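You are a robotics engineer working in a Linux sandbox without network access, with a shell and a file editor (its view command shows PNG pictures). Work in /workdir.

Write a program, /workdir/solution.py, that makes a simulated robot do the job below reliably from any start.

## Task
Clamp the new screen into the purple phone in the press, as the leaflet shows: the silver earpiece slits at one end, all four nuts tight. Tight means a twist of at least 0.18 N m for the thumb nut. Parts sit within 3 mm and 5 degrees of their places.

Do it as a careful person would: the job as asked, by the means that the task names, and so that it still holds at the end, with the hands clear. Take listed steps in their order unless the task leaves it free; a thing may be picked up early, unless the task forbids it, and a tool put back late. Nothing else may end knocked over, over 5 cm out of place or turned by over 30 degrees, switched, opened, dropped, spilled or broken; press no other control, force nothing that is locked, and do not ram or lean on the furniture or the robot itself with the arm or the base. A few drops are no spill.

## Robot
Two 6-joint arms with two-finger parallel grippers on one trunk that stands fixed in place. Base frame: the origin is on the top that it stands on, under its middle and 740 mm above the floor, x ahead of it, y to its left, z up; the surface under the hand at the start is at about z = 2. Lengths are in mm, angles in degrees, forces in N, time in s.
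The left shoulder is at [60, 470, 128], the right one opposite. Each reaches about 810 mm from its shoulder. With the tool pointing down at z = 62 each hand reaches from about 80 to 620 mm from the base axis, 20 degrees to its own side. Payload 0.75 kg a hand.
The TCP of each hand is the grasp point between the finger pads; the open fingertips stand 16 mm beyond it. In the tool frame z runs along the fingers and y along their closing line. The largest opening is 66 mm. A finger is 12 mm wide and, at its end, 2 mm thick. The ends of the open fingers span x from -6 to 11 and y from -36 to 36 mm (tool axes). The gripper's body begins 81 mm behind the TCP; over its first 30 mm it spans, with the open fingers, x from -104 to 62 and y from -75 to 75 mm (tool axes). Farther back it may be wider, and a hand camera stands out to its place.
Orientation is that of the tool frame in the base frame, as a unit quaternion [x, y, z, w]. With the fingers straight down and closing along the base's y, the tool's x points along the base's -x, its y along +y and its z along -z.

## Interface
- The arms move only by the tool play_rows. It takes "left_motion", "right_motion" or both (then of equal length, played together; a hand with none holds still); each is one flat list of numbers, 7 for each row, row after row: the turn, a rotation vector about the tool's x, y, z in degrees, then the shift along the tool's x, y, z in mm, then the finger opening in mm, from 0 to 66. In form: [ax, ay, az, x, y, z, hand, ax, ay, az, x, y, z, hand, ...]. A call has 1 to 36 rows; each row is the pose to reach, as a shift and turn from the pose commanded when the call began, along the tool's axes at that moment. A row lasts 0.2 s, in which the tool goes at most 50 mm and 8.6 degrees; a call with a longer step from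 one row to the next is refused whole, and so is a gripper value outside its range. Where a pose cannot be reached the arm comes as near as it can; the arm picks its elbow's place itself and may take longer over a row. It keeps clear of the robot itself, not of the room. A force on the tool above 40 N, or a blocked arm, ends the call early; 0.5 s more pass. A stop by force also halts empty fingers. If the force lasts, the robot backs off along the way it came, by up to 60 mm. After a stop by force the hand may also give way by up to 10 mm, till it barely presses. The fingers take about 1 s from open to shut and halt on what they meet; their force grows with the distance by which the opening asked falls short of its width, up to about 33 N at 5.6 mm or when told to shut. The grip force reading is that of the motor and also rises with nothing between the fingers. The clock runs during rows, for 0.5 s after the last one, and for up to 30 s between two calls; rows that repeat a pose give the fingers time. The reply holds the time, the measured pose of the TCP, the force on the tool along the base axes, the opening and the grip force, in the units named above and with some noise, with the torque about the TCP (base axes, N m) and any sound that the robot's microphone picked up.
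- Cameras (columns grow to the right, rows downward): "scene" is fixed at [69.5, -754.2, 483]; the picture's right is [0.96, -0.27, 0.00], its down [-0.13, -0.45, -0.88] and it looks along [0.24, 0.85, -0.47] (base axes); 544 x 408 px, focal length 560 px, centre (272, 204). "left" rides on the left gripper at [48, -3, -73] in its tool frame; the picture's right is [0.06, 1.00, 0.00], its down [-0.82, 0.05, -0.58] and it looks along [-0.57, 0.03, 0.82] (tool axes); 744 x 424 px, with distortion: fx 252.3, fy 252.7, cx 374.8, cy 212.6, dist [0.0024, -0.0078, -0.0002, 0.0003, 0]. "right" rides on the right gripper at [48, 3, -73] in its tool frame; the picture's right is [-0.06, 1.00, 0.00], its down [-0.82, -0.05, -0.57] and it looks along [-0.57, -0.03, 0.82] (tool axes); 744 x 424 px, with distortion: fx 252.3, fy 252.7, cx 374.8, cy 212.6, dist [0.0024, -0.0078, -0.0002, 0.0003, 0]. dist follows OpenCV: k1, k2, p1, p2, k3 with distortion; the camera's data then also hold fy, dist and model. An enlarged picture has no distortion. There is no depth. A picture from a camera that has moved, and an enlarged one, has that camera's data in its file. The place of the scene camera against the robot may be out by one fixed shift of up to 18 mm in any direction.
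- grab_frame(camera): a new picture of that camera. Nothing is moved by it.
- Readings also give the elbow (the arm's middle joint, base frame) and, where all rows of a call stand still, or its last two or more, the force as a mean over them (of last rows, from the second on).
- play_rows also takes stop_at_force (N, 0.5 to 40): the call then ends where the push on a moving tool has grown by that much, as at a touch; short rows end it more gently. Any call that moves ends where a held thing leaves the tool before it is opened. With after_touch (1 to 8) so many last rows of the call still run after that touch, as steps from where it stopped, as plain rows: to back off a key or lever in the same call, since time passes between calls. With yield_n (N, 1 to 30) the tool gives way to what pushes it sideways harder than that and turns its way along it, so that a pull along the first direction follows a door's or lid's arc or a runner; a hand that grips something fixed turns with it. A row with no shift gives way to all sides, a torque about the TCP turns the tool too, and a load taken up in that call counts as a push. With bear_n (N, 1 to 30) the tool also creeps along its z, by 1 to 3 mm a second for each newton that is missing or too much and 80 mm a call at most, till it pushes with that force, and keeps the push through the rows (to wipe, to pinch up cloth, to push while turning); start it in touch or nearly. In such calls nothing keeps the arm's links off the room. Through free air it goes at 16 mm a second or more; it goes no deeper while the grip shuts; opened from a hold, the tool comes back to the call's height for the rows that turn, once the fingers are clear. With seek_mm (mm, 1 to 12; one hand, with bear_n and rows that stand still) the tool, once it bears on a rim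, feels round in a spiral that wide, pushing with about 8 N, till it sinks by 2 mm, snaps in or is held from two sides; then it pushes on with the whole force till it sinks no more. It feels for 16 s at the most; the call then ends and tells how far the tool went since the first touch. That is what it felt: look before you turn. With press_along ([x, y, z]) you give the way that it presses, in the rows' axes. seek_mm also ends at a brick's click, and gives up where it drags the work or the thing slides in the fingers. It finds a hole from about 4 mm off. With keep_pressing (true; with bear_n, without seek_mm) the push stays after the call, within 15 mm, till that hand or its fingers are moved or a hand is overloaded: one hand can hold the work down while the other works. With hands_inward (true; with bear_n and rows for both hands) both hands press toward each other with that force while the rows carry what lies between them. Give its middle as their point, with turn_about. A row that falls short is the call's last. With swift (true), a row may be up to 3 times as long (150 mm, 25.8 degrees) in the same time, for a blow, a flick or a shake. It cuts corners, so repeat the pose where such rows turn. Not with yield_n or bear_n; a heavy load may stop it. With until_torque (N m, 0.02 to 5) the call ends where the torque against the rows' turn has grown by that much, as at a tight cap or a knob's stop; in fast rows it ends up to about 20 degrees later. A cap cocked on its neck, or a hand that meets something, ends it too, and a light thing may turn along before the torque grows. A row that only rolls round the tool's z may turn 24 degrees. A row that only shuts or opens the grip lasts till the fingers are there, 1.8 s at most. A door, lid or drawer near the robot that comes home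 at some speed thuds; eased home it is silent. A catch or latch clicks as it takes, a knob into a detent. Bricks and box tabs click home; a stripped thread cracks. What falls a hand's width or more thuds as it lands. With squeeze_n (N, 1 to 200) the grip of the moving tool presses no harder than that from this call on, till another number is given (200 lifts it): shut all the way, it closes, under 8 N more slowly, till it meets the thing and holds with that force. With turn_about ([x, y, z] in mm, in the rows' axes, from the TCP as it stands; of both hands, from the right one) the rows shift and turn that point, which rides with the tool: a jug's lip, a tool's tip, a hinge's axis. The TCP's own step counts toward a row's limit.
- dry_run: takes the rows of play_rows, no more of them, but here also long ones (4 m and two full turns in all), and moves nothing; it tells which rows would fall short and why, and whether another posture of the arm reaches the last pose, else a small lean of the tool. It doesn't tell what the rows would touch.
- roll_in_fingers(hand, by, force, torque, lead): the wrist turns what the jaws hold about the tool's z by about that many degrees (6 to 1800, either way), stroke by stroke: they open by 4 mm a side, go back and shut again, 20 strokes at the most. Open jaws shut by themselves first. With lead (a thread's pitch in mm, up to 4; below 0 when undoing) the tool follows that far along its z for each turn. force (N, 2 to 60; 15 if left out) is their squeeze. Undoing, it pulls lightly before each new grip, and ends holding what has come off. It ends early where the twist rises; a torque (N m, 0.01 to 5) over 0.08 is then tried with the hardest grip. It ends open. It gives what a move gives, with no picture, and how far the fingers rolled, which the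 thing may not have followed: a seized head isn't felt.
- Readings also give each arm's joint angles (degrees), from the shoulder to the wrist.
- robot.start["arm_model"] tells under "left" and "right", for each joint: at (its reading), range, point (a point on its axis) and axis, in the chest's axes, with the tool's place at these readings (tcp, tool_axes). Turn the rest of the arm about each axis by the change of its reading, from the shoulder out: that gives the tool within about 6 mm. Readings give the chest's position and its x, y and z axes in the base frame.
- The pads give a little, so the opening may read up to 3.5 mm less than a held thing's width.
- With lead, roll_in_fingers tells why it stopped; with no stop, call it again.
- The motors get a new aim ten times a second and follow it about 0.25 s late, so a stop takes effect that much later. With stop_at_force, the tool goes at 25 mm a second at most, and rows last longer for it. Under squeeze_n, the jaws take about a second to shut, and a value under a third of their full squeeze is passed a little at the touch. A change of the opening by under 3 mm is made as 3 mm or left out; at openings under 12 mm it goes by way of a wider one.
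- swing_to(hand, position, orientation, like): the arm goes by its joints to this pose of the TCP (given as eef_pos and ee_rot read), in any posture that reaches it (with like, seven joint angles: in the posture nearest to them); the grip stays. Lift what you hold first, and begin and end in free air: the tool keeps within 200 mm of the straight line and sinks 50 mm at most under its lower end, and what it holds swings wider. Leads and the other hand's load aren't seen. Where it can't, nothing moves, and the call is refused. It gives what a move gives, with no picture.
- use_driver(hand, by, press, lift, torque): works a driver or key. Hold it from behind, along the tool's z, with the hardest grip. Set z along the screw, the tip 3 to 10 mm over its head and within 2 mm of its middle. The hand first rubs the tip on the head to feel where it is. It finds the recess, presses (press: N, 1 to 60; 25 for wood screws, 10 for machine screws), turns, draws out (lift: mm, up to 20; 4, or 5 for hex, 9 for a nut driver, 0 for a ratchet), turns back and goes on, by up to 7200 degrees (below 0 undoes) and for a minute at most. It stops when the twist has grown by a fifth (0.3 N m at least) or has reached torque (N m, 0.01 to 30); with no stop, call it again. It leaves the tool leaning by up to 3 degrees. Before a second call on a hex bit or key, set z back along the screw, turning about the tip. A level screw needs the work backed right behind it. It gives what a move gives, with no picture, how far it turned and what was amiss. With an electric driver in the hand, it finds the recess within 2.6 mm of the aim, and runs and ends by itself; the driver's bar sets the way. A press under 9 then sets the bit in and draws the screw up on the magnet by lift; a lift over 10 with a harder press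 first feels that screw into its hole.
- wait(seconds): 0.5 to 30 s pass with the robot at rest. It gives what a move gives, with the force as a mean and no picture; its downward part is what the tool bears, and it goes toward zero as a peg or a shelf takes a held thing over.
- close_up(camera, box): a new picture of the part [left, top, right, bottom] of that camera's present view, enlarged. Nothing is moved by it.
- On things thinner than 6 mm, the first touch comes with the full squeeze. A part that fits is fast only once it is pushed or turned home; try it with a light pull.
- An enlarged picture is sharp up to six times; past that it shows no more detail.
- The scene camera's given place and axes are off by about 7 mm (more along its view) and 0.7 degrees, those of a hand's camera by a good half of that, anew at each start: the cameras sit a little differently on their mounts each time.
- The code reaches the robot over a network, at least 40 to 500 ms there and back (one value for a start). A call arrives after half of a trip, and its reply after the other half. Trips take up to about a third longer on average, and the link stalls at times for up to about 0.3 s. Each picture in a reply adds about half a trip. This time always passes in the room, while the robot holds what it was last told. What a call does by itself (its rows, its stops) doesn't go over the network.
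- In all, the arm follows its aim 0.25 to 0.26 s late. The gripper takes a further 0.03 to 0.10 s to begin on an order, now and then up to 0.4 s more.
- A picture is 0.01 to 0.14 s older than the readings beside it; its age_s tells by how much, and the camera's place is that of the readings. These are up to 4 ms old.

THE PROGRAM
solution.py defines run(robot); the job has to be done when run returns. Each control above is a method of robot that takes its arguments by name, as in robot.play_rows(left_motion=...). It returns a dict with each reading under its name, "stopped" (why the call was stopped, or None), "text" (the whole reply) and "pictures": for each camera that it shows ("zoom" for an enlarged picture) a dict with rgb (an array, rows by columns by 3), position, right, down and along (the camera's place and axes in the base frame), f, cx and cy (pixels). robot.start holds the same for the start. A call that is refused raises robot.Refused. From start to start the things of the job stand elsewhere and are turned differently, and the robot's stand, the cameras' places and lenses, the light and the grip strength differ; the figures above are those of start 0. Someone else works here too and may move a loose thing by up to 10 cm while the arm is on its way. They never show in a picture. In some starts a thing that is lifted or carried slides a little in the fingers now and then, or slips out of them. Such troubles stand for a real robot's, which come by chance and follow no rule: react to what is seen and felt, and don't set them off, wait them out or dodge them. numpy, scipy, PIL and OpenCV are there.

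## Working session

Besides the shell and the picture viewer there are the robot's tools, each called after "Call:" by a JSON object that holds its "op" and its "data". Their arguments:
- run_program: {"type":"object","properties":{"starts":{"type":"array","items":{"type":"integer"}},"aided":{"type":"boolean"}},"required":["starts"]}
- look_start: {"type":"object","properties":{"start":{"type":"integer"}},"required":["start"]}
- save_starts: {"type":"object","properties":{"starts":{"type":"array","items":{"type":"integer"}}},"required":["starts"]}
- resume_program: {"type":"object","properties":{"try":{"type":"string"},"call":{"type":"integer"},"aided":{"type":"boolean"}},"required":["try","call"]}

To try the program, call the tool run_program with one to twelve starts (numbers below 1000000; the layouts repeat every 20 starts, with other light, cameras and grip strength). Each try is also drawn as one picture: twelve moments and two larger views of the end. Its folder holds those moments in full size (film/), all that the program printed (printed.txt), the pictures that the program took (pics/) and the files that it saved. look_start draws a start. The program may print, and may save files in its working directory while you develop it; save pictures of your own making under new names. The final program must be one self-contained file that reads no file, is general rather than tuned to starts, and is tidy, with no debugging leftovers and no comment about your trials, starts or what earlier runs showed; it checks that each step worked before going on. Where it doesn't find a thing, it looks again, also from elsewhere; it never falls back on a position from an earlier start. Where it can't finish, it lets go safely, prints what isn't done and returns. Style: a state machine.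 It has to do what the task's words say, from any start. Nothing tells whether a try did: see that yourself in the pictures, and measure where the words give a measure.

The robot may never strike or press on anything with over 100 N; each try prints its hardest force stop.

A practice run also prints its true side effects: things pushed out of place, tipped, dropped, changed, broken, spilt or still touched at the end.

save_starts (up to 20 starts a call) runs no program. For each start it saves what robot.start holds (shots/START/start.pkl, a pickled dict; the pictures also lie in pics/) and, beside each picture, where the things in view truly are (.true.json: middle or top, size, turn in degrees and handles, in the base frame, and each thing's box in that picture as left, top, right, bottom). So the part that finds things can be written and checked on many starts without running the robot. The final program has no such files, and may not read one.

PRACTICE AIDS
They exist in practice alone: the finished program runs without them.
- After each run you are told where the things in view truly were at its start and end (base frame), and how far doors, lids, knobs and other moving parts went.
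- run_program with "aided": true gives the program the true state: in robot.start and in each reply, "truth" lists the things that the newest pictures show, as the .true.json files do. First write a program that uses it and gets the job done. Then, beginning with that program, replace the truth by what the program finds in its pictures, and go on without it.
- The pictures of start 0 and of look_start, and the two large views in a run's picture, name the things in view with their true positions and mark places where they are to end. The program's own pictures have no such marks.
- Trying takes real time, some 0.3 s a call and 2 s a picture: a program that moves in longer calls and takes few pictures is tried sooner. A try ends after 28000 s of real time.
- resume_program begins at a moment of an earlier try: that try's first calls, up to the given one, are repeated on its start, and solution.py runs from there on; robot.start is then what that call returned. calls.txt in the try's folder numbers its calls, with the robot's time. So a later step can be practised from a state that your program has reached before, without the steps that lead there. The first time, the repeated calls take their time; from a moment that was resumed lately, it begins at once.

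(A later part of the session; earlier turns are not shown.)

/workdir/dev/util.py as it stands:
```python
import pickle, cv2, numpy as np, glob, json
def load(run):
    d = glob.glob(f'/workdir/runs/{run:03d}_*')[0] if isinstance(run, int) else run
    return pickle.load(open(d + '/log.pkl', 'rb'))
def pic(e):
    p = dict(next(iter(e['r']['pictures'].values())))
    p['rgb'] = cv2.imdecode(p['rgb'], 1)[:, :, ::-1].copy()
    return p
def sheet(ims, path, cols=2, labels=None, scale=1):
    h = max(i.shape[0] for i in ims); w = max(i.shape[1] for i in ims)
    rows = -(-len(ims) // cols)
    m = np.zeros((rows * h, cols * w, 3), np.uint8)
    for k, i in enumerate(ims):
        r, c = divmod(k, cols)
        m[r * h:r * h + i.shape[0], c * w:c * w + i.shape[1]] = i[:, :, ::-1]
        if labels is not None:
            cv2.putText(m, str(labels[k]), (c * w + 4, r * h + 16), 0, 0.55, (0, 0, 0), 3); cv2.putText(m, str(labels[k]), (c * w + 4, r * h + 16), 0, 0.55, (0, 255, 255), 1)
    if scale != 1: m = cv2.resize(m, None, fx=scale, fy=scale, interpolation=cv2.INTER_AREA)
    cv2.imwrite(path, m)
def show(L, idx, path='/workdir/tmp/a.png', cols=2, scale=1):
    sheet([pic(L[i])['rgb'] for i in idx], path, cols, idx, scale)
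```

```bash
cd /workdir && cat src/e_parts.py src/f_bench.py
```

```text
# ---------------------------------------------------------------------------------------------
# The press and the parts. The press's frame lies in the middle of its top face, y along its length.
# ---------------------------------------------------------------------------------------------

PRESS_TOP, BOLT_TOP = 18.0, 49.65
CORNERS = ((1, 1), (-1, 1), (-1, -1), (1, -1))
BOLTS = [(46.0 * x, 32.0 * y) for x, y in CORNERS]
PEGS = [(37.8 * x, 70.8 * y) for x, y in CORNERS]


def press_shape():
    shape = Shape().prism(rounded(129.5, 199.5, 5.3, steps=3), -15.5, -0.7, 6)
    shape.ring(rounded(59.67, 125.46, 6.3, steps=3), 0, 4, 'line')
    for bolt, peg in zip(BOLTS, PEGS):
        shape.ring(polygon(2.08, 10, bolt), BOLT_TOP, 2, 'mark', 'bolt').solid(polygon(2.9, 8, bolt), 0, 48)
        shape.walls(polygon(3.02, 24, bolt), 35, 47.3, 3, 'bolt').ring(rounded(3.73, 3.73, 0, peg), 8.7, 1.5, 'mark', 'peg')
    return shape


def stop_shape():
    outline = np.array([(7.0, 7), (-20, 7), (-20, -7), (-7, -7), (-7, -20), (7, -20)])
    shape = Shape((-6.5, -6.5, 11)).ring(outline, 11, 1.5).ring(outline, 0, 3, 'foot')
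    shape.ring(rounded(6.63, 6.63, 0), 11, 1.5, 'mark')
    return shape.solid(rounded(27, 14, 0, (-6.5, 0)), 0, 11).solid(rounded(14, 27, 0, (0, -6.5)), 0, 11)


def slab_shape(length, width, height, radius):
    return Shape((0, 0, height)).prism(rounded(length, width, radius), 0, height, 3)


def phone_shape():
    outline = rounded(126, 60.1, 7.2)
    shape = Shape((0, 0, 8)).ring(outline, 8, 3).ring(outline, 1.9, 4, 'foot').solid(outline, 0, 5.6)
    shape.ring(rounded(66, 43.6, 2, (-6.45, 0), 1), 5.8, 4, 'mark')
    return shape.ring(rounded(4.15, 18, 2, (54.37, 0), 2), 5.8, 2, 'mark', 'slit')


def screen_shape():
    return slab_shape(123, 56.9, 3, 5.8).ring(rounded(4.2, 18.5, 2, (54.3, 0), 2), 3, 2, 'mark', 'slit')


def plate_shape():
    outline, knob = rounded(120, 116, 0), polygon(16, 24)
    shape = Shape((0, 0, 10)).ring(outline, 10, 5).ring(outline, 0, 5, 'foot')
    for x, y in BOLTS:
        shape.ring(polygon(4.2, 12, (y, x)), 10, 3, 'mark')
    return shape.ring(knob, 33.5, 4).ring(knob, 19, 4, 'foot').solid(knob, 19, 33.5)


def ring_shape(radius, sides, bottom, top, hole):
    outline = polygon(radius, sides)
    shape = Shape((0, 0, top)).prism(outline, bottom, top, 1.3).walls(outline, bottom + 1, top - 1, 2)
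    return shape.ring(polygon(hole, 20), top, 2, 'mark')


def yellow(view):
    red, green, blue = cv2.split(view)
    return (blue < 0.5 * red) & (green > 0.55 * red) & (red > 60)


def red(view):
    return (view[..., 0] > 1.8 * view[..., 1]) & (view[..., 0] > 50)


def blue(view):
    return (view[..., 2] > 1.6 * view[..., 0]) & (view[..., 2] > 60)


def dark(view):
    return view.max(2) < 100


def pierced(view):
    """Small dark spots in something white."""
    filled = cv2.morphologyEx(view[..., 2], cv2.MORPH_CLOSE, np.ones((7, 7), np.uint8))
    return (filled > 135) & (view[..., 2] < 0.62 * filled)


class Kind:
    """One kind of part: how it looks, how it is held and where it goes.

    sign: (test of the colour, height, least and most area) of the patch by which it is spotted.
    period: the turn after which it fits its place again.
    holds: (x, y, yaw) of the grips; tips: how far over its underside the fingertips go.
    places: its poses in the press; entry: how far over its place it meets what guides it.
    """

    def __init__(self, name, shape, sign, period, holds, width, tips, places, entry, squeeze=20, lean=20, push=5):
        self.name, self.shape, self.sign, self.period = name, shape, sign, period
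        self.width, self.tips, self.places, self.entry, self.squeeze = width, tips, places, entry, squeeze
        self.height, self.push = shape.points[:, 2].max(), push
        self.grips = [(hand_down((x, y, tips + 0.12 * abs(tilt)), yaw, tilt), abs(tilt))
                      for x, y, yaw in holds for tilt in (0, 4, -4, 10, -10, 20, -20) if abs(tilt) <= lean]

    def turned(self, frame, yaw):
        """The frame turned about the middle of the shape."""
        return frame @ flat(*self.shape.middle, yaw) @ flat(*-self.shape.middle)

    def box(self, frame, margin):
        """The corners of a box round the part."""
        low, high = self.shape.points.min(0), self.shape.points.max(0)
        return apply(frame, list(itertools.product(*zip(low - (margin, margin, 0), high + (margin, margin, 0)))))


ACROSS = [(0, 0, 0), (0, 0, 180)]
ALL_ROUND = [(0, 0, yaw) for yaw in range(0, 360, 30)]
STOP = Kind('corner stop', stop_shape(), (yellow, 11, 200, 2200), 360,
            [(0, -6.5, 0), (0, -6.5, 180), (-6.5, 0, 90), (-6.5, 0, 270)], 27, 3.0,
            [flat(*peg, 0, 90 * k) for k, peg in enumerate(PEGS)], 9.0)
BASE_PAD = Kind('base pad', slab_shape(125, 59, 5, 6.7), (red, 10, 4500, 12000), 180,
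                ACROSS, 59, 1.0, [flat(yaw=-90)], 11.0, squeeze=12, lean=10)
PHONE = Kind('phone', phone_shape(), (dark, 8, 1700, 4200), 360,
             ACROSS, 60, 2.5, [flat(z=5, yaw=-90)], 6.0, lean=10)
SCREEN = Kind('screen', screen_shape(), (dark, 10, 3500, 11000), 360,
              ACROSS, 57, 1.5, [flat(z=10.8, yaw=-90)], 2.2, squeeze=12, lean=4, push=2)
TOP_PAD = Kind('top pad', slab_shape(120, 55.9, 8, 6.75), (blue, 10, 4500, 12000), 180,
               ACROSS, 56, 2.5, [flat(z=13.8, yaw=-90)], 2.0, squeeze=12)
PLATE = Kind('pressure plate', plate_shape(), (dark, 32, 550, 1900), 180,
             ALL_ROUND, 32, 20.0, [flat(z=21.8, yaw=-90)], BOLT_TOP - 21.8, squeeze=30)
SPACER = Kind('spacer', ring_shape(9, 20, 0, 10, 3.64), (pierced, 12, 8, 110), 30,
              ALL_ROUND, 18, 2.5, [flat(*bolt, 31.8) for bolt in BOLTS], BOLT_TOP - 31.8)
NUT = Kind('thumb nut', ring_shape(13, 12, 4, 14, 3.35), STOP.sign, 30,
           ALL_ROUND, 25, 4.5, [flat(*bolt, 41.8) for bolt in BOLTS], BOLT_TOP - 41.8)
LEAFLET_ORDER = (STOP, BASE_PAD, PHONE, SCREEN, TOP_PAD, PLATE, SPACER, NUT)
PRESS = press_shape()


class Part:
    """A part that has been found. Once it is in the press, its frame is kept in the press's frame."""

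    def __init__(self, kind, frame):
        self.kind, self.frame, self.place = kind, frame, None

    def frame_in(self, press):
        return self.frame if self.place is None else press @ self.frame

    def covers(self, spot, press, margin):
        local, points = apply(inverse(self.frame_in(press)), spot)[:2], self.kind.shape.points[:, :2]
        return ((local > points.min(0) - margin) & (local < points.max(0) + margin)).all()


def locate(shot, kind, guess, radius, turn, spread=(4, 4, 6, 4, 4, 4)):
    """Finds a part within radius and turn of a guess. Returns the best fit, which may be a poor one."""
    small = kind.shape.radius < 30
    step = 6 if small else 3
    reach = min(turn, kind.period / 2)
    guesses = [kind.turned(guess, yaw) for yaw in step * np.arange(-(reach // step), reach // step + 1)]
    matches = match(shot, kind.shape, guesses, radius, 0.6 if small else 1.2)
    starts = [frame for _, frame in matches[:3]]
    if turn > 90 and 'slit' in kind.shape.group:
        starts.append(kind.turned(starts[0], 180))
    return max((Fit([shot], kind.shape, start, spread) for start in starts), key=lambda fit: fit.count * fit.quality)
# ---------------------------------------------------------------------------------------------
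# The bench: what stands where, and which poses of the hands are free
# ---------------------------------------------------------------------------------------------

# The work station, from the table top under the middle of the press.
MAT_LOW, MAT_HIGH, MAT_COLOUR = np.array([-89, -310]), np.array([221, 310]), np.array([160, 150, 127])
LEAFLET = np.array([(238, -212, 0), (238, 222, 0), (391, 222, 275), (391, -212, 275)], float)
BOTTLES = (((63, -392), 24, 100), ((7, -452), 20, 70), ((-27, -395), 20, 50))
SIDE_WALL, RISER_TOP = 590.0, 9.0

TRAVEL_HEIGHT = 115.0


def column(centre, radii, heights):
    return np.concatenate([np.c_[polygon(np.interp(z, heights, radii), 32, centre), np.full(32, z)]
                           for z in np.arange(heights[0], heights[-1] + 1, 10)])


def hand_boxes(gap):
    """Boxes (low, high) round one half of a hand, in x, distance from the middle and height over the tips."""
    levels = (0, 5, 10, 16, 24, 34, 46, 70, 97)
    boxes = [((min(-6, -1 - 0.364 * top), gap / 2 - 3, bottom),
              (max(11, 9.2 + 0.183 * top), gap / 2 + 2.5 + 0.474 * top * (1.35 if top > 50 else 1), top))
             for bottom, top in zip(levels, levels[1:])]
    boxes += [((20, 0, 65), (85, 35, 135)), ((-108, 0, 97), (62, 75, 140)), ((-60, 0, 140), (60, 60, 250))]
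    return np.array(boxes, float).transpose(1, 0, 2)


def clearance(hand, gap, points):
    """How near the hand comes to the points that are higher than its fingertips."""
    points = points[(points[:, 2] > hand[2, 3] + 1) & (np.abs(points[:, :2] - hand[:2, 3]) < 190).all(1)]
    local = apply(inverse(hand), points) * (1, 1, -1)
    local[:, 1] = np.abs(local[:, 1])
    low, high = hand_boxes(gap)
    outside = np.maximum(low - local[:, None], local[:, None] - high).clip(0)
    return np.sqrt((outside ** 2).sum(2).min(initial=1e4))


class Bench:
    """The press, the parts found so far and the furniture round them."""

    def __init__(self, arms, press):
        self.arms, self.press, self.parts, self.risers = arms, press, [], []

    @property
    def origin(self):
        return self.press[:3, 3] * (1, 1, 0)

    def loose(self, kind):
        return [part for part in self.parts if part.kind is kind and part.place is None]

    def open_places(self, kind):
        taken = [part.place for part in self.parts if part.kind is kind]
        return [place for place in range(len(kind.places)) if place not in taken]

    def place_for(self, kind, place):
        """Where a part belongs in the press's frame; the screen follows the phone as that lies."""
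        if kind is SCREEN:
            phone = next(part for part in self.parts if part.kind is PHONE)
            return phone.frame @ inverse(PHONE.places[0]) @ kind.places[place]
        return kind.places[place]

    def missing(self, kind):
        return len(self.open_places(kind)) - len(self.loose(kind))

    # Room for the hands

    def obstacles(self, without=None):
        across, up = np.meshgrid(np.linspace(0, 1, 44), np.linspace(0, 1, 30))
        leaflet = LEAFLET[0] + np.outer(across, LEAFLET[1] - LEAFLET[0]) + np.outer(up, LEAFLET[3] - LEAFLET[0])
        points = [leaflet + self.origin, apply(self.press, PRESS.points), column((0, 0), (65, 65, 50), (0, 50, 400))]
        points += [column(centre, (radius, radius), (0, top)) + self.origin for centre, radius, top in BOTTLES]
        points += [column(arm.shoulder[:2], (110, 110, 72, 72), (0, 15, 80, 200)) for arm in self.arms]
        points += [apply(part.frame_in(self.press), part.kind.shape.points) for part in self.parts if part is not without]
        return np.concatenate(points + self.risers)

    def allows(self, arm, hand):
        """Whether the arm reaches the pose with its elbow clear of the side wall."""
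        q = arm.joints_for(hand)
        corner = arm.shoulder + rz(q[0]) @ ry(q[1]) @ (0, 0, UPPER_ARM[2])
        return arm.reaches(hand) and corner[1] + 55 < self.origin[1] + SIDE_WALL

    def nearest_allowed(self, arm, hand):
        """The pose itself, or else the nearest one on the line to the shoulder that is allowed."""
        outward = unit((hand[:3, 3] - arm.shoulder) * (1, 1, 0))
        for shift in (0, -4, -8, -15, 15, -25, 30, -40, 60, -60, 90, -90, 120, -130):
            if self.allows(arm, flat(*(shift * outward)) @ hand):
                return flat(*(shift * outward)) @ hand
        raise Setback(f'the {arm.name} arm has no way over a place')

    def travel(self, arm, hand):
        """Takes the hand up, over everything on the bench, and down to a pose."""
        obstacles = self.obstacles()
        for height in (TRAVEL_HEIGHT, 160, 220, 290):
            ends = [self.nearest_allowed(arm, raised(end, max(height - end[2, 3], 0))) for end in (arm.hand, hand)]
            first, last = (arm.joints_for(end) for end in ends)
            way = np.linspace(first, last, 3 + int(np.abs(last - first).max() / 6))
            if all(clearance(arm.hand_at(q), WIDEST, obstacles) > 10 for q in way[1:-1]):
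                break
        arm.follow(arm.straight(arm.hand, ends[0], 25) + list(way[1:]) + arm.straight(ends[1], hand, 25))

    def resting_pose(self, arm):
        return hand_down(arm.shoulder + (300, 0, 110), 0)

    def park(self, arm):
        if np.linalg.norm(gap_between(arm.hand, self.resting_pose(arm))[3:]) > 50:
            self.travel(arm, self.resting_pose(arm))

    def take_over(self, arm):
        """Gets the other arm out of this one's way."""
        for other in self.arms:
            if other is not arm:
                self.park(other)

    # Looking

    def solids(self, press, without=None, margin=0.0):
        """What hides other things: the parts, with the press where it is seen."""
        return [solid for part in self.parts if part is not without
                for solid in part.kind.shape.solids_at(part.frame_in(press), margin)]

    def balance(self, arm, shots):
        """Sets a camera's colours so that the mat looks as it should."""
        spots = np.array([(x, y, 2) for x in range(MAT_LOW[0] + 9, MAT_HIGH[0], 12)
                          for y in range(MAT_LOW[1] + 9, MAT_HIGH[1], 12) if abs(x) > 80 or abs(y) > 115]) + self.origin
        colours = np.concatenate([shot.colours(shot.pixels(spots))[shot.shows(spots)] for shot in shots])
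        arm.gain = arm.gain * MAT_COLOUR / np.median(colours, 0)

    def spots(self, shot, sign):
        """The middles of the patches in a shot that have a part's colour and size."""
        test, height, least, most = sign
        grain, half, middle = 1.5, 280, self.origin + (66, 0, height)
        view, known = shot.from_above(middle, half, grain)
        y, x = (np.indices(known.shape) - half) * grain + middle[1::-1, None, None]
        known &= np.hypot(x - shot.eye[0], y - shot.eye[1]) < 1.3 * shot.eye[2]
        known &= (np.abs(x - middle[0]) < 270) & (y > middle[1] - 385) & (np.hypot(x, y) > 70)
        for arm in self.arms:
            known &= np.hypot(x - arm.shoulder[0], y - arm.shoulder[1]) > 112
        known = known.astype(np.uint8)
        for cover in [LEAFLET + self.origin] + [apply(self.press, PRESS.points[PRESS.group != 'bolt'])] * (test is dark):
            cells = (shot.on_level(shot.pixels(cover), height)[:, :2] - middle[:2]) / grain + half
            cv2.fillConvexPoly(known, cv2.convexHull(cells.clip(-2e4, 2e4).astype(np.int32)), 0)
        brush = cv2.getStructuringElement(cv2.MORPH_ELLIPSE, (1 + 2 * int(0.2 * np.sqrt(least) / grain),) * 2)
        patches = cv2.morphologyEx(test(view) & known, cv2.MORPH_OPEN, brush)
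        _, _, sizes, centres = cv2.connectedComponentsWithStats(patches)
        return [middle + (*(centre - half) * grain, 0) for size, centre in zip(sizes[1:, 4], centres[1:])
                if least < size * grain ** 2 < most]

    def survey(self, arm):
        """Adds the parts that the hand's camera sees from where it is."""
        overview = arm.shoot()
        for kinds in ((BASE_PAD,), (TOP_PAD,), (PHONE,), (SCREEN,), (PLATE,), (STOP, NUT), (SPACER,)):
            if any(self.missing(kind) > 0 for kind in kinds):
                for spot in self.spots(overview, kinds[0].sign):
                    if not any(part.covers(spot, self.press, 4) for part in self.parts):
                        self.identify(arm, kinds, spot)

    def identify(self, arm, kinds, spot):
        """Looks closely at a spot, and adds the part that lies there if it is of one of the kinds."""
        size = kinds[0].shape.radius
        radius = 8 + 0.3 * size
        shot = arm.shoot(spot + (size + radius) * np.array(list(itertools.product((-1, 1), (-1, 1), (0,)))))
        shot.solids = PRESS.solids_at(self.press)
        found = []
        for kind in kinds:
            fit = locate(shot, kind, flat(*(spot - kind.shape.middle)[:2], 3), radius, 180)
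            whole = shot.shows(apply(fit.frame, kind.shape.points)).mean() > 0.75
            if whole and fit.quality > 0.62 and tilt_of(fit.frame) < 15 and -6 < fit.frame[2, 3] < 16:
                found.append((fit.quality, kind, fit.frame))
        if found:
            _, kind, frame = max(found, key=lambda entry: entry[0])
            self.parts.append(Part(kind, frame))
            if kind in (BASE_PAD, SCREEN):
                riser = [(x, y, 0) for x in range(-60, 61, 6) for y in range(-24, 25, 6)]
                self.risers.append(apply(flat(*frame[:2, 3], RISER_TOP, yaw_of(frame)), riser))

    def look_over(self, spot, turn=0):
        """Surveys the bench round a spot with the nearer arm, looking outward but for the given turn."""
        arm = min(self.arms, key=lambda arm: np.linalg.norm(arm.shoulder[:2] - spot[:2]))
        away = spot[:2] - arm.shoulder[:2]
        yaw = np.degrees(np.arctan2(away[1], away[0])) + turn
        hand = hand_down((*spot[:2], 230), yaw) @ flat(x=40)
        self.take_over(arm)
        arm.opening = 14
        self.travel(arm, self.nearest_allowed(arm, hand))
        self.survey(arm)
```

```bash
cd /workdir && cat src/g_plan.py src/h_job.py
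```

```text
# ---------------------------------------------------------------------------------------------
# Choosing the next move
# ---------------------------------------------------------------------------------------------

FINGER_ROOM = 12.0


class Carry:
    """One trip of a part: with which arm and grip, and to which place of the press or spot of the table.

    grip is the hand's pose in the part's frame; goal is the part's pose in the press's frame.
    """

    def __init__(self, cost, arm=None, part=None, grip=None, goal=None, place=None):
        self.cost, self.arm, self.part, self.grip, self.goal, self.place = cost, arm, part, grip, goal, place
        self.tries = 0


class Planner:
    """Finds the easiest trip for one part, by way of a free spot where one grip will not do."""

    def __init__(self, bench, part):
        self.bench, self.part, self.kind = bench, part, part.kind
        self.obstacles, self.strains = bench.obstacles(without=part), {}

    def strain(self, arm, hand, rise):
        """How awkward it is to take the pose from so much higher; infinite where it cannot be done."""
        key = (arm.name, rise, *np.round(hand[:3], 2).flat)
        if key not in self.strains:
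            self.strains[key] = np.inf
            if self.bench.allows(arm, raised(hand, rise)) and self.bench.allows(arm, hand):
                room = clearance(hand, min(self.kind.width + FINGER_ROOM, WIDEST), self.obstacles)
                q = arm.joints_for(raised(hand, rise))
                if room > 0.5:
                    self.strains[key] = (1.5 * max(5 - room, 0) + 0.3 * max(38 - q[2], 0) + 0.3 * max(q[2] - 140, 0)
                                         + 0.4 * max(abs(q[5]) - 150, 0) + 0.005 * abs(q[5]))
        return self.strains[key]

    def carry(self, start, goals):
        """The easiest trip from a pose to one of the goals, each given as (place or None, pose in the press)."""
        best, press = Carry(np.inf), self.bench.press
        for arm, (grip, lean) in itertools.product(self.bench.arms, self.kind.grips):
            taking = 0.2 * lean + self.strain(arm, start @ grip, 15)
            for (place, goal), turn in itertools.product(goals, range(0, 360, self.kind.period)):
                if taking >= best.cost:
                    break
                if place is None or not (self.kind is NUT and lean):
                    hand = press @ goal @ flat(yaw=turn) @ grip
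                    looking_away = (hand[:2, 0] @ (press[:2, 3] - hand[:2, 3])) / 50 * (place is not None)
                    cost = taking + self.strain(arm, hand, self.kind.entry + 8) + 2 + looking_away
                    if cost < best.cost:
                        best = Carry(cost, arm, self.part, grip, goal @ flat(yaw=turn), place)
        return best

    def free_spots(self):
        """Level spots with room round them, those nearest to both arms first."""
        size, origin = self.kind.shape.radius, self.bench.origin
        low = self.obstacles[self.obstacles[:, 2] < 80, :2]
        spots = []
        for spot in itertools.product(range(-180, 200, 20), range(-280, 281, 20)):
            inside = min(*(spot - MAT_LOW), *(MAT_HIGH - spot))
            on_press = (np.abs(spot) < (75, 110)).all()
            on_part = any(part.covers(origin + (*spot, 0), self.bench.press, 0) for part in self.bench.parts)
            room = np.linalg.norm(low - origin[:2] - spot, axis=1).min()
            if abs(inside) > size + 3 and room > size + 14 and not on_press and not on_part and origin[0] + spot[0] > 70:
                spots.append(origin + (*spot, 2.0 * (inside > 0)))
        return sorted(spots, key=lambda spot: max(np.linalg.norm(spot - arm.shoulder) for arm in self.bench.arms))

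    def direct(self):
        return self.carry(levelled(self.part.frame), self.places())

    def places(self):
        return [(place, self.bench.place_for(self.kind, place)) for place in self.bench.open_places(self.kind)]

    def by_way_of_table(self):
        best, tried = Carry(np.inf), 0
        for spot, yaw in itertools.product(self.free_spots(), range(0, self.kind.period, 30)):
            frame = self.kind.turned(flat(*(spot - self.kind.shape.middle * (1, 1, 0))), yaw)
            first = self.carry(levelled(self.part.frame), [(None, inverse(self.bench.press) @ frame)])
            if first.cost < best.cost:
                first.cost += self.carry(frame, self.places()).cost
                best = min(best, first, key=lambda carry: carry.cost)
            tried += np.isfinite(best.cost)
            if tried > 60:
                break
        return best


def next_carry(bench, kind):
    """The easiest trip that brings some part of a kind nearer to its place, or None."""
    planners = [Planner(bench, part) for part in bench.loose(kind)]
    best = min((planner.direct() for planner in planners), key=lambda carry: carry.cost)
    for planner in planners:
        if best.cost > 16:
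            detour = planner.by_way_of_table()
            detour.cost += 4
            best = min(best, detour, key=lambda carry: carry.cost)
    return best if np.isfinite(best.cost) else None
# ---------------------------------------------------------------------------------------------
# The job
# ---------------------------------------------------------------------------------------------

MOST_SETBACKS = 30

# Views of the press for an arm's calibration: bearing from the shoulder's side, distance, height.
PRESS_VIEWS = ((0, 150, 260), (0, 215, 140), (55, 150, 150), (125, 70, 150), (0, 60, 125), (-55, 140, 150), (-125, 70, 190))
SURVEY_SPOTS = ((-20, 240), (150, 240), (160, 60), (160, -90), (150, -230), (-20, -230), (-90, 0))


class Job:
    """The state machine. Each state is a method that returns the next one, or None at the end."""

    def __init__(self, robot):
        self.robot = robot
        self.arms = [Arm(robot, 'left'), Arm(robot, 'right')]
        self.bench = Bench(self.arms, flat(250, 60, PRESS_TOP))
        self.sightings, self.carry, self.holding = [], None, False
        self.calibrated, self.setbacks, self.searches = False, 0, 0

    def run(self, state=None):
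        state = state or self.prepare
        while state:
            try:
                state = state()
            except (Setback, self.robot.Refused) as trouble:
                print(f'Setback in {state.__name__}: {trouble}')
                self.setbacks += 1
                state = self.recover if self.setbacks < MOST_SETBACKS else None

    # Getting to know the bench

    def prepare(self):
        for arm in self.arms:
            rest = arm.joints_for(self.bench.resting_pose(arm))
            arm.follow(np.linspace(arm.q, rest, 12)[1:])
        for arm in self.arms:
            for opening in (40, 60, 24, 50):
                arm.set_fingers(opening)
                if arm.find_fingers():
                    break
            else:
                raise Setback(f'the {arm.name} camera does not show the fingers')
        return self.measure_arms

    def measure_arms(self):
        for arm in self.arms:
            self.bench.take_over(arm)
            arm.opening, overviews = WIDEST, []
            for bearing, distance, height in PRESS_VIEWS:
                found = sum(sighting[0] is arm for sighting in self.sightings)
                self.view_press(arm, bearing, distance, height if found else 260)
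                self.sight_press(arm, 3 * found + 1 if self.sightings else 0)
                if height > 180:
                    overviews.append(arm.shoot())
            if sum(sighting[0] is arm for sighting in self.sightings) < 5:
                raise Setback(f'the {arm.name} camera has not seen the press often enough')
            self.bench.balance(arm, overviews)
        self.calibrated = True
        return self.survey

    def view_press(self, arm, bearing, distance, height):
        """Goes to a view of the press, less far round it where the arm is too short."""
        centre = self.bench.origin
        lean = np.clip(np.degrees(np.arctan2(distance + 40, height + 70)) - 20, -15, 25)
        for share in (1, 0.85, 0.7, 0.55):
            toward = np.degrees(np.arctan2(*(centre - arm.shoulder)[1::-1])) + share * bearing * arm.side
            hand = hand_down(centre + rz(toward) @ (-distance, 0, height), toward, lean)
            if arm.reaches(hand):
                break
        self.bench.travel(arm, self.bench.nearest_allowed(arm, hand))

    def sight_press(self, arm, sureness):
        """Looks for the press, the more widely the less sure its place is, and improves the calibration."""
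        radius, turn, rise = (160, 12, 24) if sureness == 0 else (60, 12, 24) if sureness == 1 else (30, 4, 12)
        press = self.bench.press
        shot = arm.shoot(apply(press, list(itertools.product((-70 - radius, 70 + radius), (-100 - radius, 100 + radius), (0,)))))
        guesses = [press @ flat(z=z, yaw=yaw) for z in range(-rise, rise + 1, 12) for yaw in range(-turn, turn + 1, 4)]
        for _, guess in match(shot, PRESS, guesses, radius, 3)[:10]:
            fit = Fit([shot], PRESS, guess, (4, 4, 4, 20, 20, 20), reaches=(10, 6, 4, 2))
            if fit.quality > 0.75 and fit.count > 70 and fit.share('line') > 0.5:
                doubt = np.linalg.inv(fit.information + 1e-6 * np.eye(6)) + np.diag([0.04] * 3 + [0.2] * 3) ** 2
                weights = np.linalg.cholesky(np.linalg.inv(doubt)).T
                self.sightings.append((arm, arm.q, inverse(shot.camera) @ fit.frame, weights))
                self.bench.press = calibrate(self.arms, self.sightings, press)
                return

    def survey(self):
        for spot in SURVEY_SPOTS:
            if any(self.bench.missing(kind) > 0 for kind in LEAFLET_ORDER):
                self.bench.look_over(self.bench.origin + (*spot, 0), (0, 70, -70)[self.searches % 3])
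        self.searches += 1
        return self.choose

    # One trip of a part

    def choose(self):
        kind = next((kind for kind in LEAFLET_ORDER if self.bench.open_places(kind)), None)
        if kind is None:
            return self.finish
        if not self.bench.loose(kind):
            if self.searches > 6:
                print(f'Not done: no {kind.name} was found.')
                return self.finish
            return self.survey
        self.carry = next_carry(self.bench, kind)
        if self.carry is None:
            print(f'Not done: no way to bring the {kind.name} to its place.')
            return self.finish
        return self.approach

    def approach(self):
        arm, part, kind = self.carry.arm, self.carry.part, self.carry.part.kind
        self.bench.take_over(arm)
        arm.opening = min(kind.width + FINGER_ROOM, WIDEST)
        over_top = kind.height - kind.tips
        self.bench.travel(arm, self.bench.nearest_allowed(arm, raised(self.taking_pose(), over_top + 35)))
        if not self.see_part(14, 12):
            return self.choose
        arm.move(raised(self.taking_pose(), over_top + 9))
        if not self.see_part(4, 3):
            return self.choose
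        arm.hover(raised(self.taking_pose(), over_top + 2), 1.0, tries=4)
        return self.grasp

    def see_part(self, radius, turn):
        """Finds the part anew where it lay. If it has gone, it is forgotten and the bench is looked over."""
        arm, part, kind = self.carry.arm, self.carry.part, self.carry.part.kind
        shot = arm.shoot(kind.box(part.frame, radius + 4))
        shot.solids = PRESS.solids_at(self.bench.press) + self.bench.solids(self.bench.press, without=part)
        fit = locate(shot, kind, part.frame, radius, turn)
        if fit.quality < 0.55:
            self.bench.parts.remove(part)
            self.bench.look_over(part.frame[:3, 3])
            return False
        part.frame = fit.frame
        return True

    def taking_pose(self):
        return levelled(self.carry.part.frame) @ self.carry.grip

    def grasp(self):
        arm, kind = self.carry.arm, self.carry.part.kind
        if arm.sink(self.taking_pose()) > 2.5:
            raise Setback(f'the fingers did not get down beside the {kind.name}')
        arm.set_fingers(0, squeeze_n=kind.squeeze)
        if not kind.width - 5 < arm.width < kind.width + 2.5:
            raise Setback(f'the fingers did not close on the {kind.name}')
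        self.holding = True
        arm.move(self.bench.nearest_allowed(arm, raised(arm.hand, 20)), pace=6)
        return self.bring

    def bring(self):
        arm, kind = self.carry.arm, self.carry.part.kind
        hand = self.bench.press @ self.carry.goal @ self.carry.grip
        self.bench.travel(arm, self.bench.nearest_allowed(arm, raised(hand, kind.entry + 14)))
        return self.align

    def see_grip(self, shot):
        """Finds anew how the part lies in the fingers. Returns the part's pose."""
        kind, hand = self.carry.part.kind, shot.camera @ inverse(self.carry.arm.lens)
        fit = locate(shot, kind, hand @ inverse(self.carry.grip), 5, 0, (2, 2, 2, 2, 2, 2))
        if fit.quality < 0.5:
            raise Setback(f'the {kind.name} is not seen in the fingers')
        self.carry.grip = inverse(fit.frame) @ hand
        return fit.frame

    def see_press(self, shot, hiding=()):
        """The press's pose as a shot shows it."""
        shot.solids = self.bench.solids(self.bench.press, without=self.carry.part, margin=1) + list(hiding)
        fit = Fit([shot], PRESS, self.bench.press, (0.4, 0.4, 0.4, 2, 2, 2))
        if fit.quality < 0.5:
            raise Setback('the press is not seen where it stood')
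        return fit.frame

    def take_sights(self):
        """Works out from the held part and the press, as seen from here, where the hand has to go."""
        arm, kind = self.carry.arm, self.carry.part.kind
        near = arm.shoot(kind.box(arm.hand @ inverse(self.carry.grip), 6), gap=kind.width)
        wide = arm.shoot(gap=kind.width)
        press = self.see_press(wide, kind.shape.solids_at(self.see_grip(near), 1.5))
        self.target = press @ self.carry.goal @ self.carry.grip

    def align(self):
        arm, kind = self.carry.arm, self.carry.part.kind
        for within in (1.0, 0.5):
            self.take_sights()
            arm.hover(raised(self.target, kind.entry + 2.5), within)
        return self.insert

    def insert(self):
        arm, kind = self.carry.arm, self.carry.part.kind
        for push in (1.5, kind.push):
            if arm.sink(raised(self.target, -push), pace=2) - push < 1.3:
                return self.release
        raise Setback(f'the {kind.name} does not go in')

    def release(self):
        arm, part, kind = self.carry.arm, self.carry.part, self.carry.part.kind
        arm.set_fingers(kind.width + 8)
        self.holding = False
        part.frame = arm.hand @ inverse(self.carry.grip)
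        arm.move(self.bench.nearest_allowed(arm, raised(arm.hand, kind.height + 15)), pace=8)
        return self.inspect

    def inspect(self):
        arm, part, kind = self.carry.arm, self.carry.part, self.carry.part.kind
        near, wide = arm.shoot(kind.box(part.frame, 10)), arm.shoot()
        near.solids = PRESS.solids_at(self.bench.press) + self.bench.solids(self.bench.press, without=part)
        part.frame = locate(near, kind, part.frame, 6, 6).frame
        if self.carry.place is not None:
            press = self.see_press(wide, kind.shape.solids_at(part.frame, 1))
            seen, part.place = inverse(press) @ part.frame, self.carry.place
            part.frame = flat(*seen[:2, 3], self.carry.goal[2, 3], yaw_of(seen))
            print(kind.name, 'is in', gap_between(seen, self.carry.goal).round(2))
        return self.choose

    def recover(self):
        """Lifts the hand clear after a setback. A part that it still holds is brought anew."""
        if self.carry is None:
            return self.survey if self.calibrated else self.prepare
        arm, kind = self.carry.arm, self.carry.part.kind
        self.carry.tries += 1
        if self.carry.tries > 4:
            return None
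        self.holding = self.holding and arm.width > kind.width - 5
        if not self.holding:
            arm.set_fingers(kind.width + FINGER_ROOM)
        arm.move(self.bench.nearest_allowed(arm, raised(arm.hand, kind.entry + 14)), pace=6)
        return self.align if self.holding else self.choose

    def finish(self):
        for arm in self.arms:
            self.bench.park(arm)


def run(robot):
    Job(robot).run()
```

```bash
cd /workdir && cat dev/wrap.py; cat exp/nut.py; cat dev/lib.py dev/v.py; ls runs dev exp; df -h /workdir | tail -1
```

```text
# ======================================================================= DEV WRAPPER
import pickle, io, time, base64, zlib, traceback, sys
np.set_printoptions(precision=2, suppress=True, linewidth=220)
class Dev:
    calls = 0; log = []; lines = []; shots = []; robot = None; t = 0; cps = {}; truth = {}; job = None
def note(*a): Dev.lines.append(f'[{Dev.calls} {Dev.t:.0f}] ' + ' '.join(str(x) for x in a))
_print = print
def print(*a): note('PRINT', *a); _print(f'[{Dev.calls}]', *a)
class Proxy:
    def __init__(s, robot): s._r = robot; s.start = robot.start; s.Refused = robot.Refused
    def __getattr__(s, name):
        f = getattr(s._r, name)
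        def g(**kw):
            try: r = f(**kw)
            except s.Refused as e: note('REFUSED', name, e); raise
            Dev.calls += 1; Dev.t = r.get('t', Dev.t) or Dev.t
            odd = {k: v for k, v in r.items() if not k.startswith(('left_', 'right_', 'chest', 'text', 'pictures', 'truth')) and k not in ('t', 'taken') and v is not None and 'joints allow' not in k and 'cx and cy' not in k}
            if odd: note('ODD', name, odd)
            Dev.log.append((Dev.calls, name, kw, {k: v for k, v in r.items() if k not in ('pictures',)}))
            return r
        return g
def shape_name(shape): return next((k.name for k in LEAFLET_ORDER if k.shape is shape), 'press' if shape is PRESS else 'other')
class Pk(pickle.Pickler):
    def persistent_id(s, o):
        if isinstance(o, Proxy): return 'robot'
        if isinstance(o, Kind): return 'kind:' + o.name
        if isinstance(o, type) and o.__module__ == Job.__module__: return 'class:' + o.__name__
class Up(pickle.Unpickler):
    def persistent_load(s, p):
        return Dev.robot if p == 'robot' else globals()[p[6:]] if p.startswith('class:') else next(k for k in LEAFLET_ORDER if k.name == p[5:])
def freeze(o):
    b = io.BytesIO(); Pk(b).dump(o); return b.getvalue()
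def patch(cls, name, after=None, before=None):
    f = getattr(cls, name)
    def g(self, *a, **k):
        st = before(self, *a, **k) if before else None
        r = f(self, *a, **k)
        if after: after(self, r, st, *a, **k)
        return r
    g.__name__ = name; setattr(cls, name, g)
def _shot(arm, shot, st, *a, **k):
    shot.rec = dict(call=Dev.calls, arm=arm.name, gain=arm.gain.copy(), camera=shot.camera, hand=arm.hand, q=arm.q, mask=cv2.imencode('.png', shot.masked)[1], fits=[]); Dev.shots.append(shot.rec)
def _fit(fit, r, st, shots, shape, guess, spread, *a, **k):
    for s in shots:
        if hasattr(s, 'rec'): s.rec['camera'] = s.camera; s.rec['solids'] = s.solids; s.rec['fits'].append((shape_name(shape), fit.frame, fit.quality, fit.count, guess, spread))
    if shape is PRESS: note('  press', f'q{fit.quality:.2f} n{fit.count}', gap_between(fit.frame, Dev.job.bench.press), 'sd', fit.spread)
_locate = locate
def locate(shot, kind, guess, *a, **k):
    fit = _locate(shot, kind, guess, *a, **k); note('  locate', kind.name, f'q{fit.quality:.2f} n{fit.count}', fit.frame[:3, 3], 'gap', gap_between(fit.frame, guess), f'tilt {tilt_of(fit.frame):.1f}'); return fit
def _follow(arm, r, q0, path, *a, **k):
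    last = Dev.log[-1][3]
    note('  move', arm.name[0], len(path), 'to', arm.hand[:3, 3].round(1), 'dq', (path[-1] - q0).round(1), 'miss', gap_between(arm.hand, arm.hand_at(path[-1])), 'F', last[arm.name + '_force'], 'w', arm.width)
    Dev.log[-1][3]['follow'] = dict(arm=arm.name, q0=q0, path=np.array(path), q=arm.q, bias=arm.bias.copy(), a=a, k=k)
patch(Arm, 'shoot', _shot); patch(Fit, '__init__', _fit); patch(Arm, 'follow', _follow, lambda arm, *a, **k: arm.q.copy())
def _hover(arm, r, c0, hand, *a, **k):
    note('  hover', Dev.calls - c0, 'miss', gap_between(arm.hand, hand), 'trim', arm.trim + arm.bias, 'F', Dev.log[-1][3][arm.name + '_force'])
    Dev.log[-1][3]['hover'] = dict(arm=arm.name, hand=hand, aim=arm.aim, q=arm.q, ways=np.sign(arm.joints_for(hand) - arm.joints_for(raised(hand, 6)) + 0.03 * SIDEWAYS)[[5, 1, 2, 3, 4, 5]])
patch(Arm, 'hover', _hover, lambda arm, *a, **k: Dev.calls)
patch(Arm, 'sink', lambda arm, r, st, hand, *a, **k: note('  sink z', round(hand[2, 3], 1), 'miss', gap_between(arm.hand, hand), 'F', Dev.log[-1][3][arm.name + '_force'], 'w', arm.width))
patch(Arm, 'wiggle', lambda arm, r, st, *a, **k: note('  wiggle', a, 'moved', gap_between(arm.hand, st), 'F', Dev.log[-1][3][arm.name + '_force']), lambda arm, *a, **k: arm.hand)
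patch(Arm, 'roll', lambda arm, r, st, *a, **k: note('  roll', np.round(a), k, 'q5', st[5].round(), arm.q[5].round(1), 'lag', None if arm.aim is None else (arm.aim - arm.q)[5].round(2), 'at', arm.hand[:3, 3].round(1), 'T', Dev.log[-1][3][arm.name + '_wrist_torque'], 'F', Dev.log[-1][3][arm.name + '_force'], 'w', arm.width, r or ''), lambda arm, *a, **k: arm.q)
patch(Arm, 'set_fingers', lambda arm, r, st, *a, **k: note('  fingers', a, k, 'w', arm.width, 'grip', Dev.log[-1][3][arm.name + '_grasp_force']))
def _state(name):
    def before(job):
        c = job.carry
        note('STATE', name, *((c.part.kind.name, c.arm.name, 'place', c.place, f'cost {c.cost:.1f}', 'lean', round(180 - tilt_of(c.grip)), 'hand yaw', round(yaw_of(job.bench.press @ c.goal @ c.grip @ pose(ry(180), (0, 0, 0))))) if name == 'approach' else ()))
        Dev.cps[(Dev.calls, name)] = freeze(job)
        if STOP_AT and STOP_AT(job, name): raise KeyboardInterrupt
    patch(Job, name, None, before)
STOP_AT = None; RESUME = []; EXPERIMENT = None
#SETTINGS
import inspect as _i
for _n in 'prepare measure_arms survey choose approach grasp bring align insert release inspect recover finish start_nut run_down tighten put_down review'.split():
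    if hasattr(Job, _n): _state(_n)
def run(robot):
    Dev.robot = Proxy(robot); t0 = time.time()
    try:
        if RESUME:
            st = robot.start; here = np.r_[st['left_eef_pos'], st['right_eef_pos'], st['t']] if 'left_eef_pos' in st else None
            Dev.calls, name, blob, _ = min(RESUME, key=lambda e: 0 if here is None else np.abs(here - e[3]).sum()); Dev.job = job = Up(io.BytesIO(zlib.decompress(base64.b64decode(blob)))).load()
            EXPERIMENT(job) if EXPERIMENT else job.run(getattr(job, name))
        else:
            Dev.job = job = Job(Dev.robot); job.run()
    except KeyboardInterrupt: pass
    except Exception: print(traceback.format_exc())
    finally:
        Dev.cps[(Dev.calls, 'end')] = freeze(Dev.job)
        _print('calls', Dev.calls, 'sim', round(Dev.t), 'real', round(time.time() - t0), 'cpu', round(time.process_time()))
        open('notes.txt', 'w').write('\n'.join(Dev.lines) + '\n')
        pickle.dump(dict(log=Dev.log, shots=Dev.shots, cps=Dev.cps), open('dev.pkl', 'wb'))
def EXPERIMENT(job):
    arm, kind = job.carry.arm, job.carry.part.kind
    def allow(): return next(r for c, n, k, r in Dev.log[::-1] if 't' in r)[arm.name + " joints allow a turn about the tool's z of"]
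    def look():
        nut = job.bench.press @ job.carry.goal
        shot = arm.shoot(kind.box(raised(nut, 3), 8)); fit = locate(shot, kind, raised(nut, 3), 3, 15, (2, 2, 6, 2, 2, 4))
        note('NUT', gap_between(fit.frame, nut))
    for d in (-4, -6):
        arm.sink(raised(job.target, kind.entry + d), pace=2)
    note('allow', allow())
    arm.roll(allow()[0] - 20, until_torque=0.15)
    for k in range(8):
        arm.set_fingers(34); look(); note('allow', allow())
        arm.roll(max(allow()[1] + 15, -300))
        arm.set_fingers(0, squeeze_n=20); note('allow', allow())
        if arm.roll(min(allow()[0] - 15, 300), until_torque=0.1): break
    arm.set_fingers(34); look()
    arm.roll(max(allow()[1] + 15, -300)); arm.set_fingers(0, squeeze_n=200)
    for k in range(12):
        arm.roll(10, pace=10)
        if abs(Dev.log[-1][3][arm.name + '_wrist_torque'][2]) > 0.45: break
    arm.set_fingers(34); look()
import sys, glob, pickle, json, os
for f in sorted(glob.glob('/workdir/src/[a-z]_*.py')): exec(compile(open(f).read(), f, 'exec'))
from util import load, pic, sheet, show
np.set_printoptions(precision=2, suppress=True, linewidth=200)
def cam_read(p): return pose(Rotation.from_matrix(np.c_[p['right'], p['down'], p['along']]).as_matrix(), p['position'])
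def drawn(shot, items, scale=1):
    im = np.clip(shot.image, 0, 255).astype(np.uint8).copy()
    im[shot.masked > 0] = (im[shot.masked > 0] * 0.7 + np.array([0, 0, 60])).astype(np.uint8)
    if scale != 1: im = cv2.resize(im, None, fx=scale, fy=scale, interpolation=cv2.INTER_CUBIC)
    for shape, frame in items:
        t = Trace(shot, shape, frame).search(2)
        for u, ok, d in zip(t.pixels, t.found, t.offset):
            u = (u + 0.5) * scale - 0.5
            cv2.circle(im, tuple(int(a) for a in np.round(u * 16)), 20, (0, 255, 0) if ok and abs(d) < 1 else (255, 0, 255) if ok else (0, 120, 255), -1, cv2.LINE_AA, 4)
    return im
from scipy.optimize import least_squares
def bundle(groups, build, par, free, reaches=(8, 4, 2, 2), spread=(1e3,) * 6, verbose=True):
    """groups: list of [frame, shots, extra]; build(par, extra) -> Shape with a constant number of points"""
    par = dict(par); prior = np.diag(1 / np.array(spread, float) ** 2); g0 = [g[0].copy() for g in groups]
    for reach in reaches:
        data = []; cache = {}
        for g in groups:
            ts = []
            for s in g[1]:
                key = getattr(s, 'g', g[2])
                if key not in cache:
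                    sh = build(par, key); dP = []
                    for k in free:
                        p2 = dict(par); p2[k] += 1e-5; s2 = build(p2, key)
                        if len(s2.points) != len(sh.points): p2[k] -= 2e-5; dP.append((sh.points - build(p2, key).points) / 1e-5)
                        else: dP.append((s2.points - sh.points) / 1e-5)
                    cache[key] = sh, np.array(dP).reshape(len(free), len(sh.points), 3)
                sh, dP = cache[key]
                t = Trace(s, sh, g[0]).search(reach)
                eye = apply(inverse(g[0]), s.eye); keep = sh.visible_from(eye); keep[keep] = s.shows(apply(g[0], sh.points[keep]))
                t.dP = dP[:, keep]; t.P0 = t.points.copy(); ts.append(t)
            data.append(ts)
        xp = np.zeros(len(free)); G = len(groups); n = 6 * G + len(free)
        for sweep in range(5):
            H = np.eye(n) * 1e-3; b = np.zeros(n); allr = []
            for gi, (g, ts) in enumerate(zip(groups, data)):
                idx = np.r_[6 * gi:6 * gi + 6, 6 * G:n]
                for t in ts:
                    t.points = t.P0 + np.einsum('k,knj->nj', xp, t.dP)
                    r, J = t.equations(g[0]); Jp = np.einsum('nj,knj->nk', J[:, 3:] @ g[0][:3, :3], t.dP[:, t.found]); J = np.c_[J, Jp]
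                    w = 1 / (1 + (r / max(reach / (1.5 + sweep), 0.5)) ** 2) ** 2
                    H[np.ix_(idx, idx)] += J.T @ (w[:, None] * J); b[idx] += J.T @ (w * r); allr.append(r)
                H[6 * gi:6 * gi + 6, 6 * gi:6 * gi + 6] += prior; b[6 * gi:6 * gi + 6] += prior @ gap_between(g[0], g0[gi])
            x = -np.linalg.solve(H, b); xp += x[6 * G:]
            for gi, g in enumerate(groups): g[0] = nudged(g[0], x[6 * gi:6 * gi + 6])
        for k, d in zip(free, xp): par[k] += d
        r = np.concatenate(allr)
    sd = np.sqrt(np.diag(np.linalg.inv(H)))[6 * G:] * 0.4
    if verbose: print(len(r), 'med', np.median(np.abs(r)).round(3), 'inl', (np.abs(r) < 1).mean().round(2), ' '.join(f'{k}={par[k]:.3f}({s:.2f})' for k, s in zip(free, sd)))
    return par
"""v.py RUN call call ... : sheet of the pictures with fits drawn"""
from lib import *
import io
run=glob.glob(f'/workdir/runs/{sys.argv[1]}*')[0]
D=pickle.load(open(run+'/dev.pkl','rb'))
def getshot(run,rec,D=None):
    D=D or globals()['D']
    fs=sorted(glob.glob(f"{run}/pics/*.png"),key=lambda f:int(os.path.basename(f).split('_')[0])); f=fs[[r['call'] for r in D['shots']].index(rec['call'])-len(D['shots'])]
    p=json.load(open(f.rsplit('.',1)[0]+'.json')); p['rgb']=cv2.imread(f)[:,:,::-1].copy()
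    s=Shot(p,rec['gain'],rec['camera']); s.masked=cv2.imdecode(rec['mask'],0); s.solids=rec.get('solids',[]); return s
SH={k.name:k.shape for k in LEAFLET_ORDER}; SH['press']=PRESS
if __name__=='__main__':
    ims=[];lab=[]
    raw='raw' in sys.argv
    for c in [int(a) for a in sys.argv[2:] if a.isdigit()]:
        rec=next(r for r in D['shots'] if r['call']==c); s=getshot(run,rec)
        best={}
        for n,fr,q,cnt,*_ in rec['fits']:
            if n in SH and (n not in best or q*cnt>best[n][0]): best[n]=(q*cnt,fr,q)
        ims.append(np.clip(s.image,0,255).astype(np.uint8) if raw else drawn(s,[(SH[n],b[1]) for n,b in best.items()])); lab.append(f"{c} "+' '.join(f'{n} {b[2]:.2f}' for n,b in best.items()))
    sheet(ims,'/workdir/tmp/a.png',min(2,len(ims)),lab)
dev:
base0.py
base1.py
fitdev.py
lib.py
t_arm.py
t_base.py
t_cal1.py
t_cal2.py
t_cal3.py
t_cal4.py
t_col.py
t_db.py
t_fing.py
t_fing2.py
t_fing3.py
t_fk.py
t_fric.py
t_fric2.py
t_obst.py
t_obst2.py
t_parts.py
t_parts2.py
t_parts3.py
t_plan.py
t_press0.py
t_press1.py
t_press2.py
t_press3.py
t_press4.py
t_read.py
t_rec.py
t_rim.py
t_servo.py
t_servo2.py
t_servo3.py
t_sink.py
t_station.py
t_survey.py
t_views.py
util.py
v.py
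wrap.py

exp:
noise.py
nut.py
push.py
servo.py

runs:
002_start1
003_start0
004_start0
005_start0
006_start0
007_start0
007_start1
007_start12
007_start3
007_start6
007_start7
008_start0
008_start13
008_start3
009_start0
010_start0
011_start0
012_start0
013_start0
014_start0
015_start0
015_start13
015_start3
016_start0
017_start13
018_start0
018_start13
018_start16
018_start3
018_start4
018_start9
019_start9
020_start16
021_start16
022_start9
023_start9
/dev/vda        252G  2.6G   79G   4% /
```

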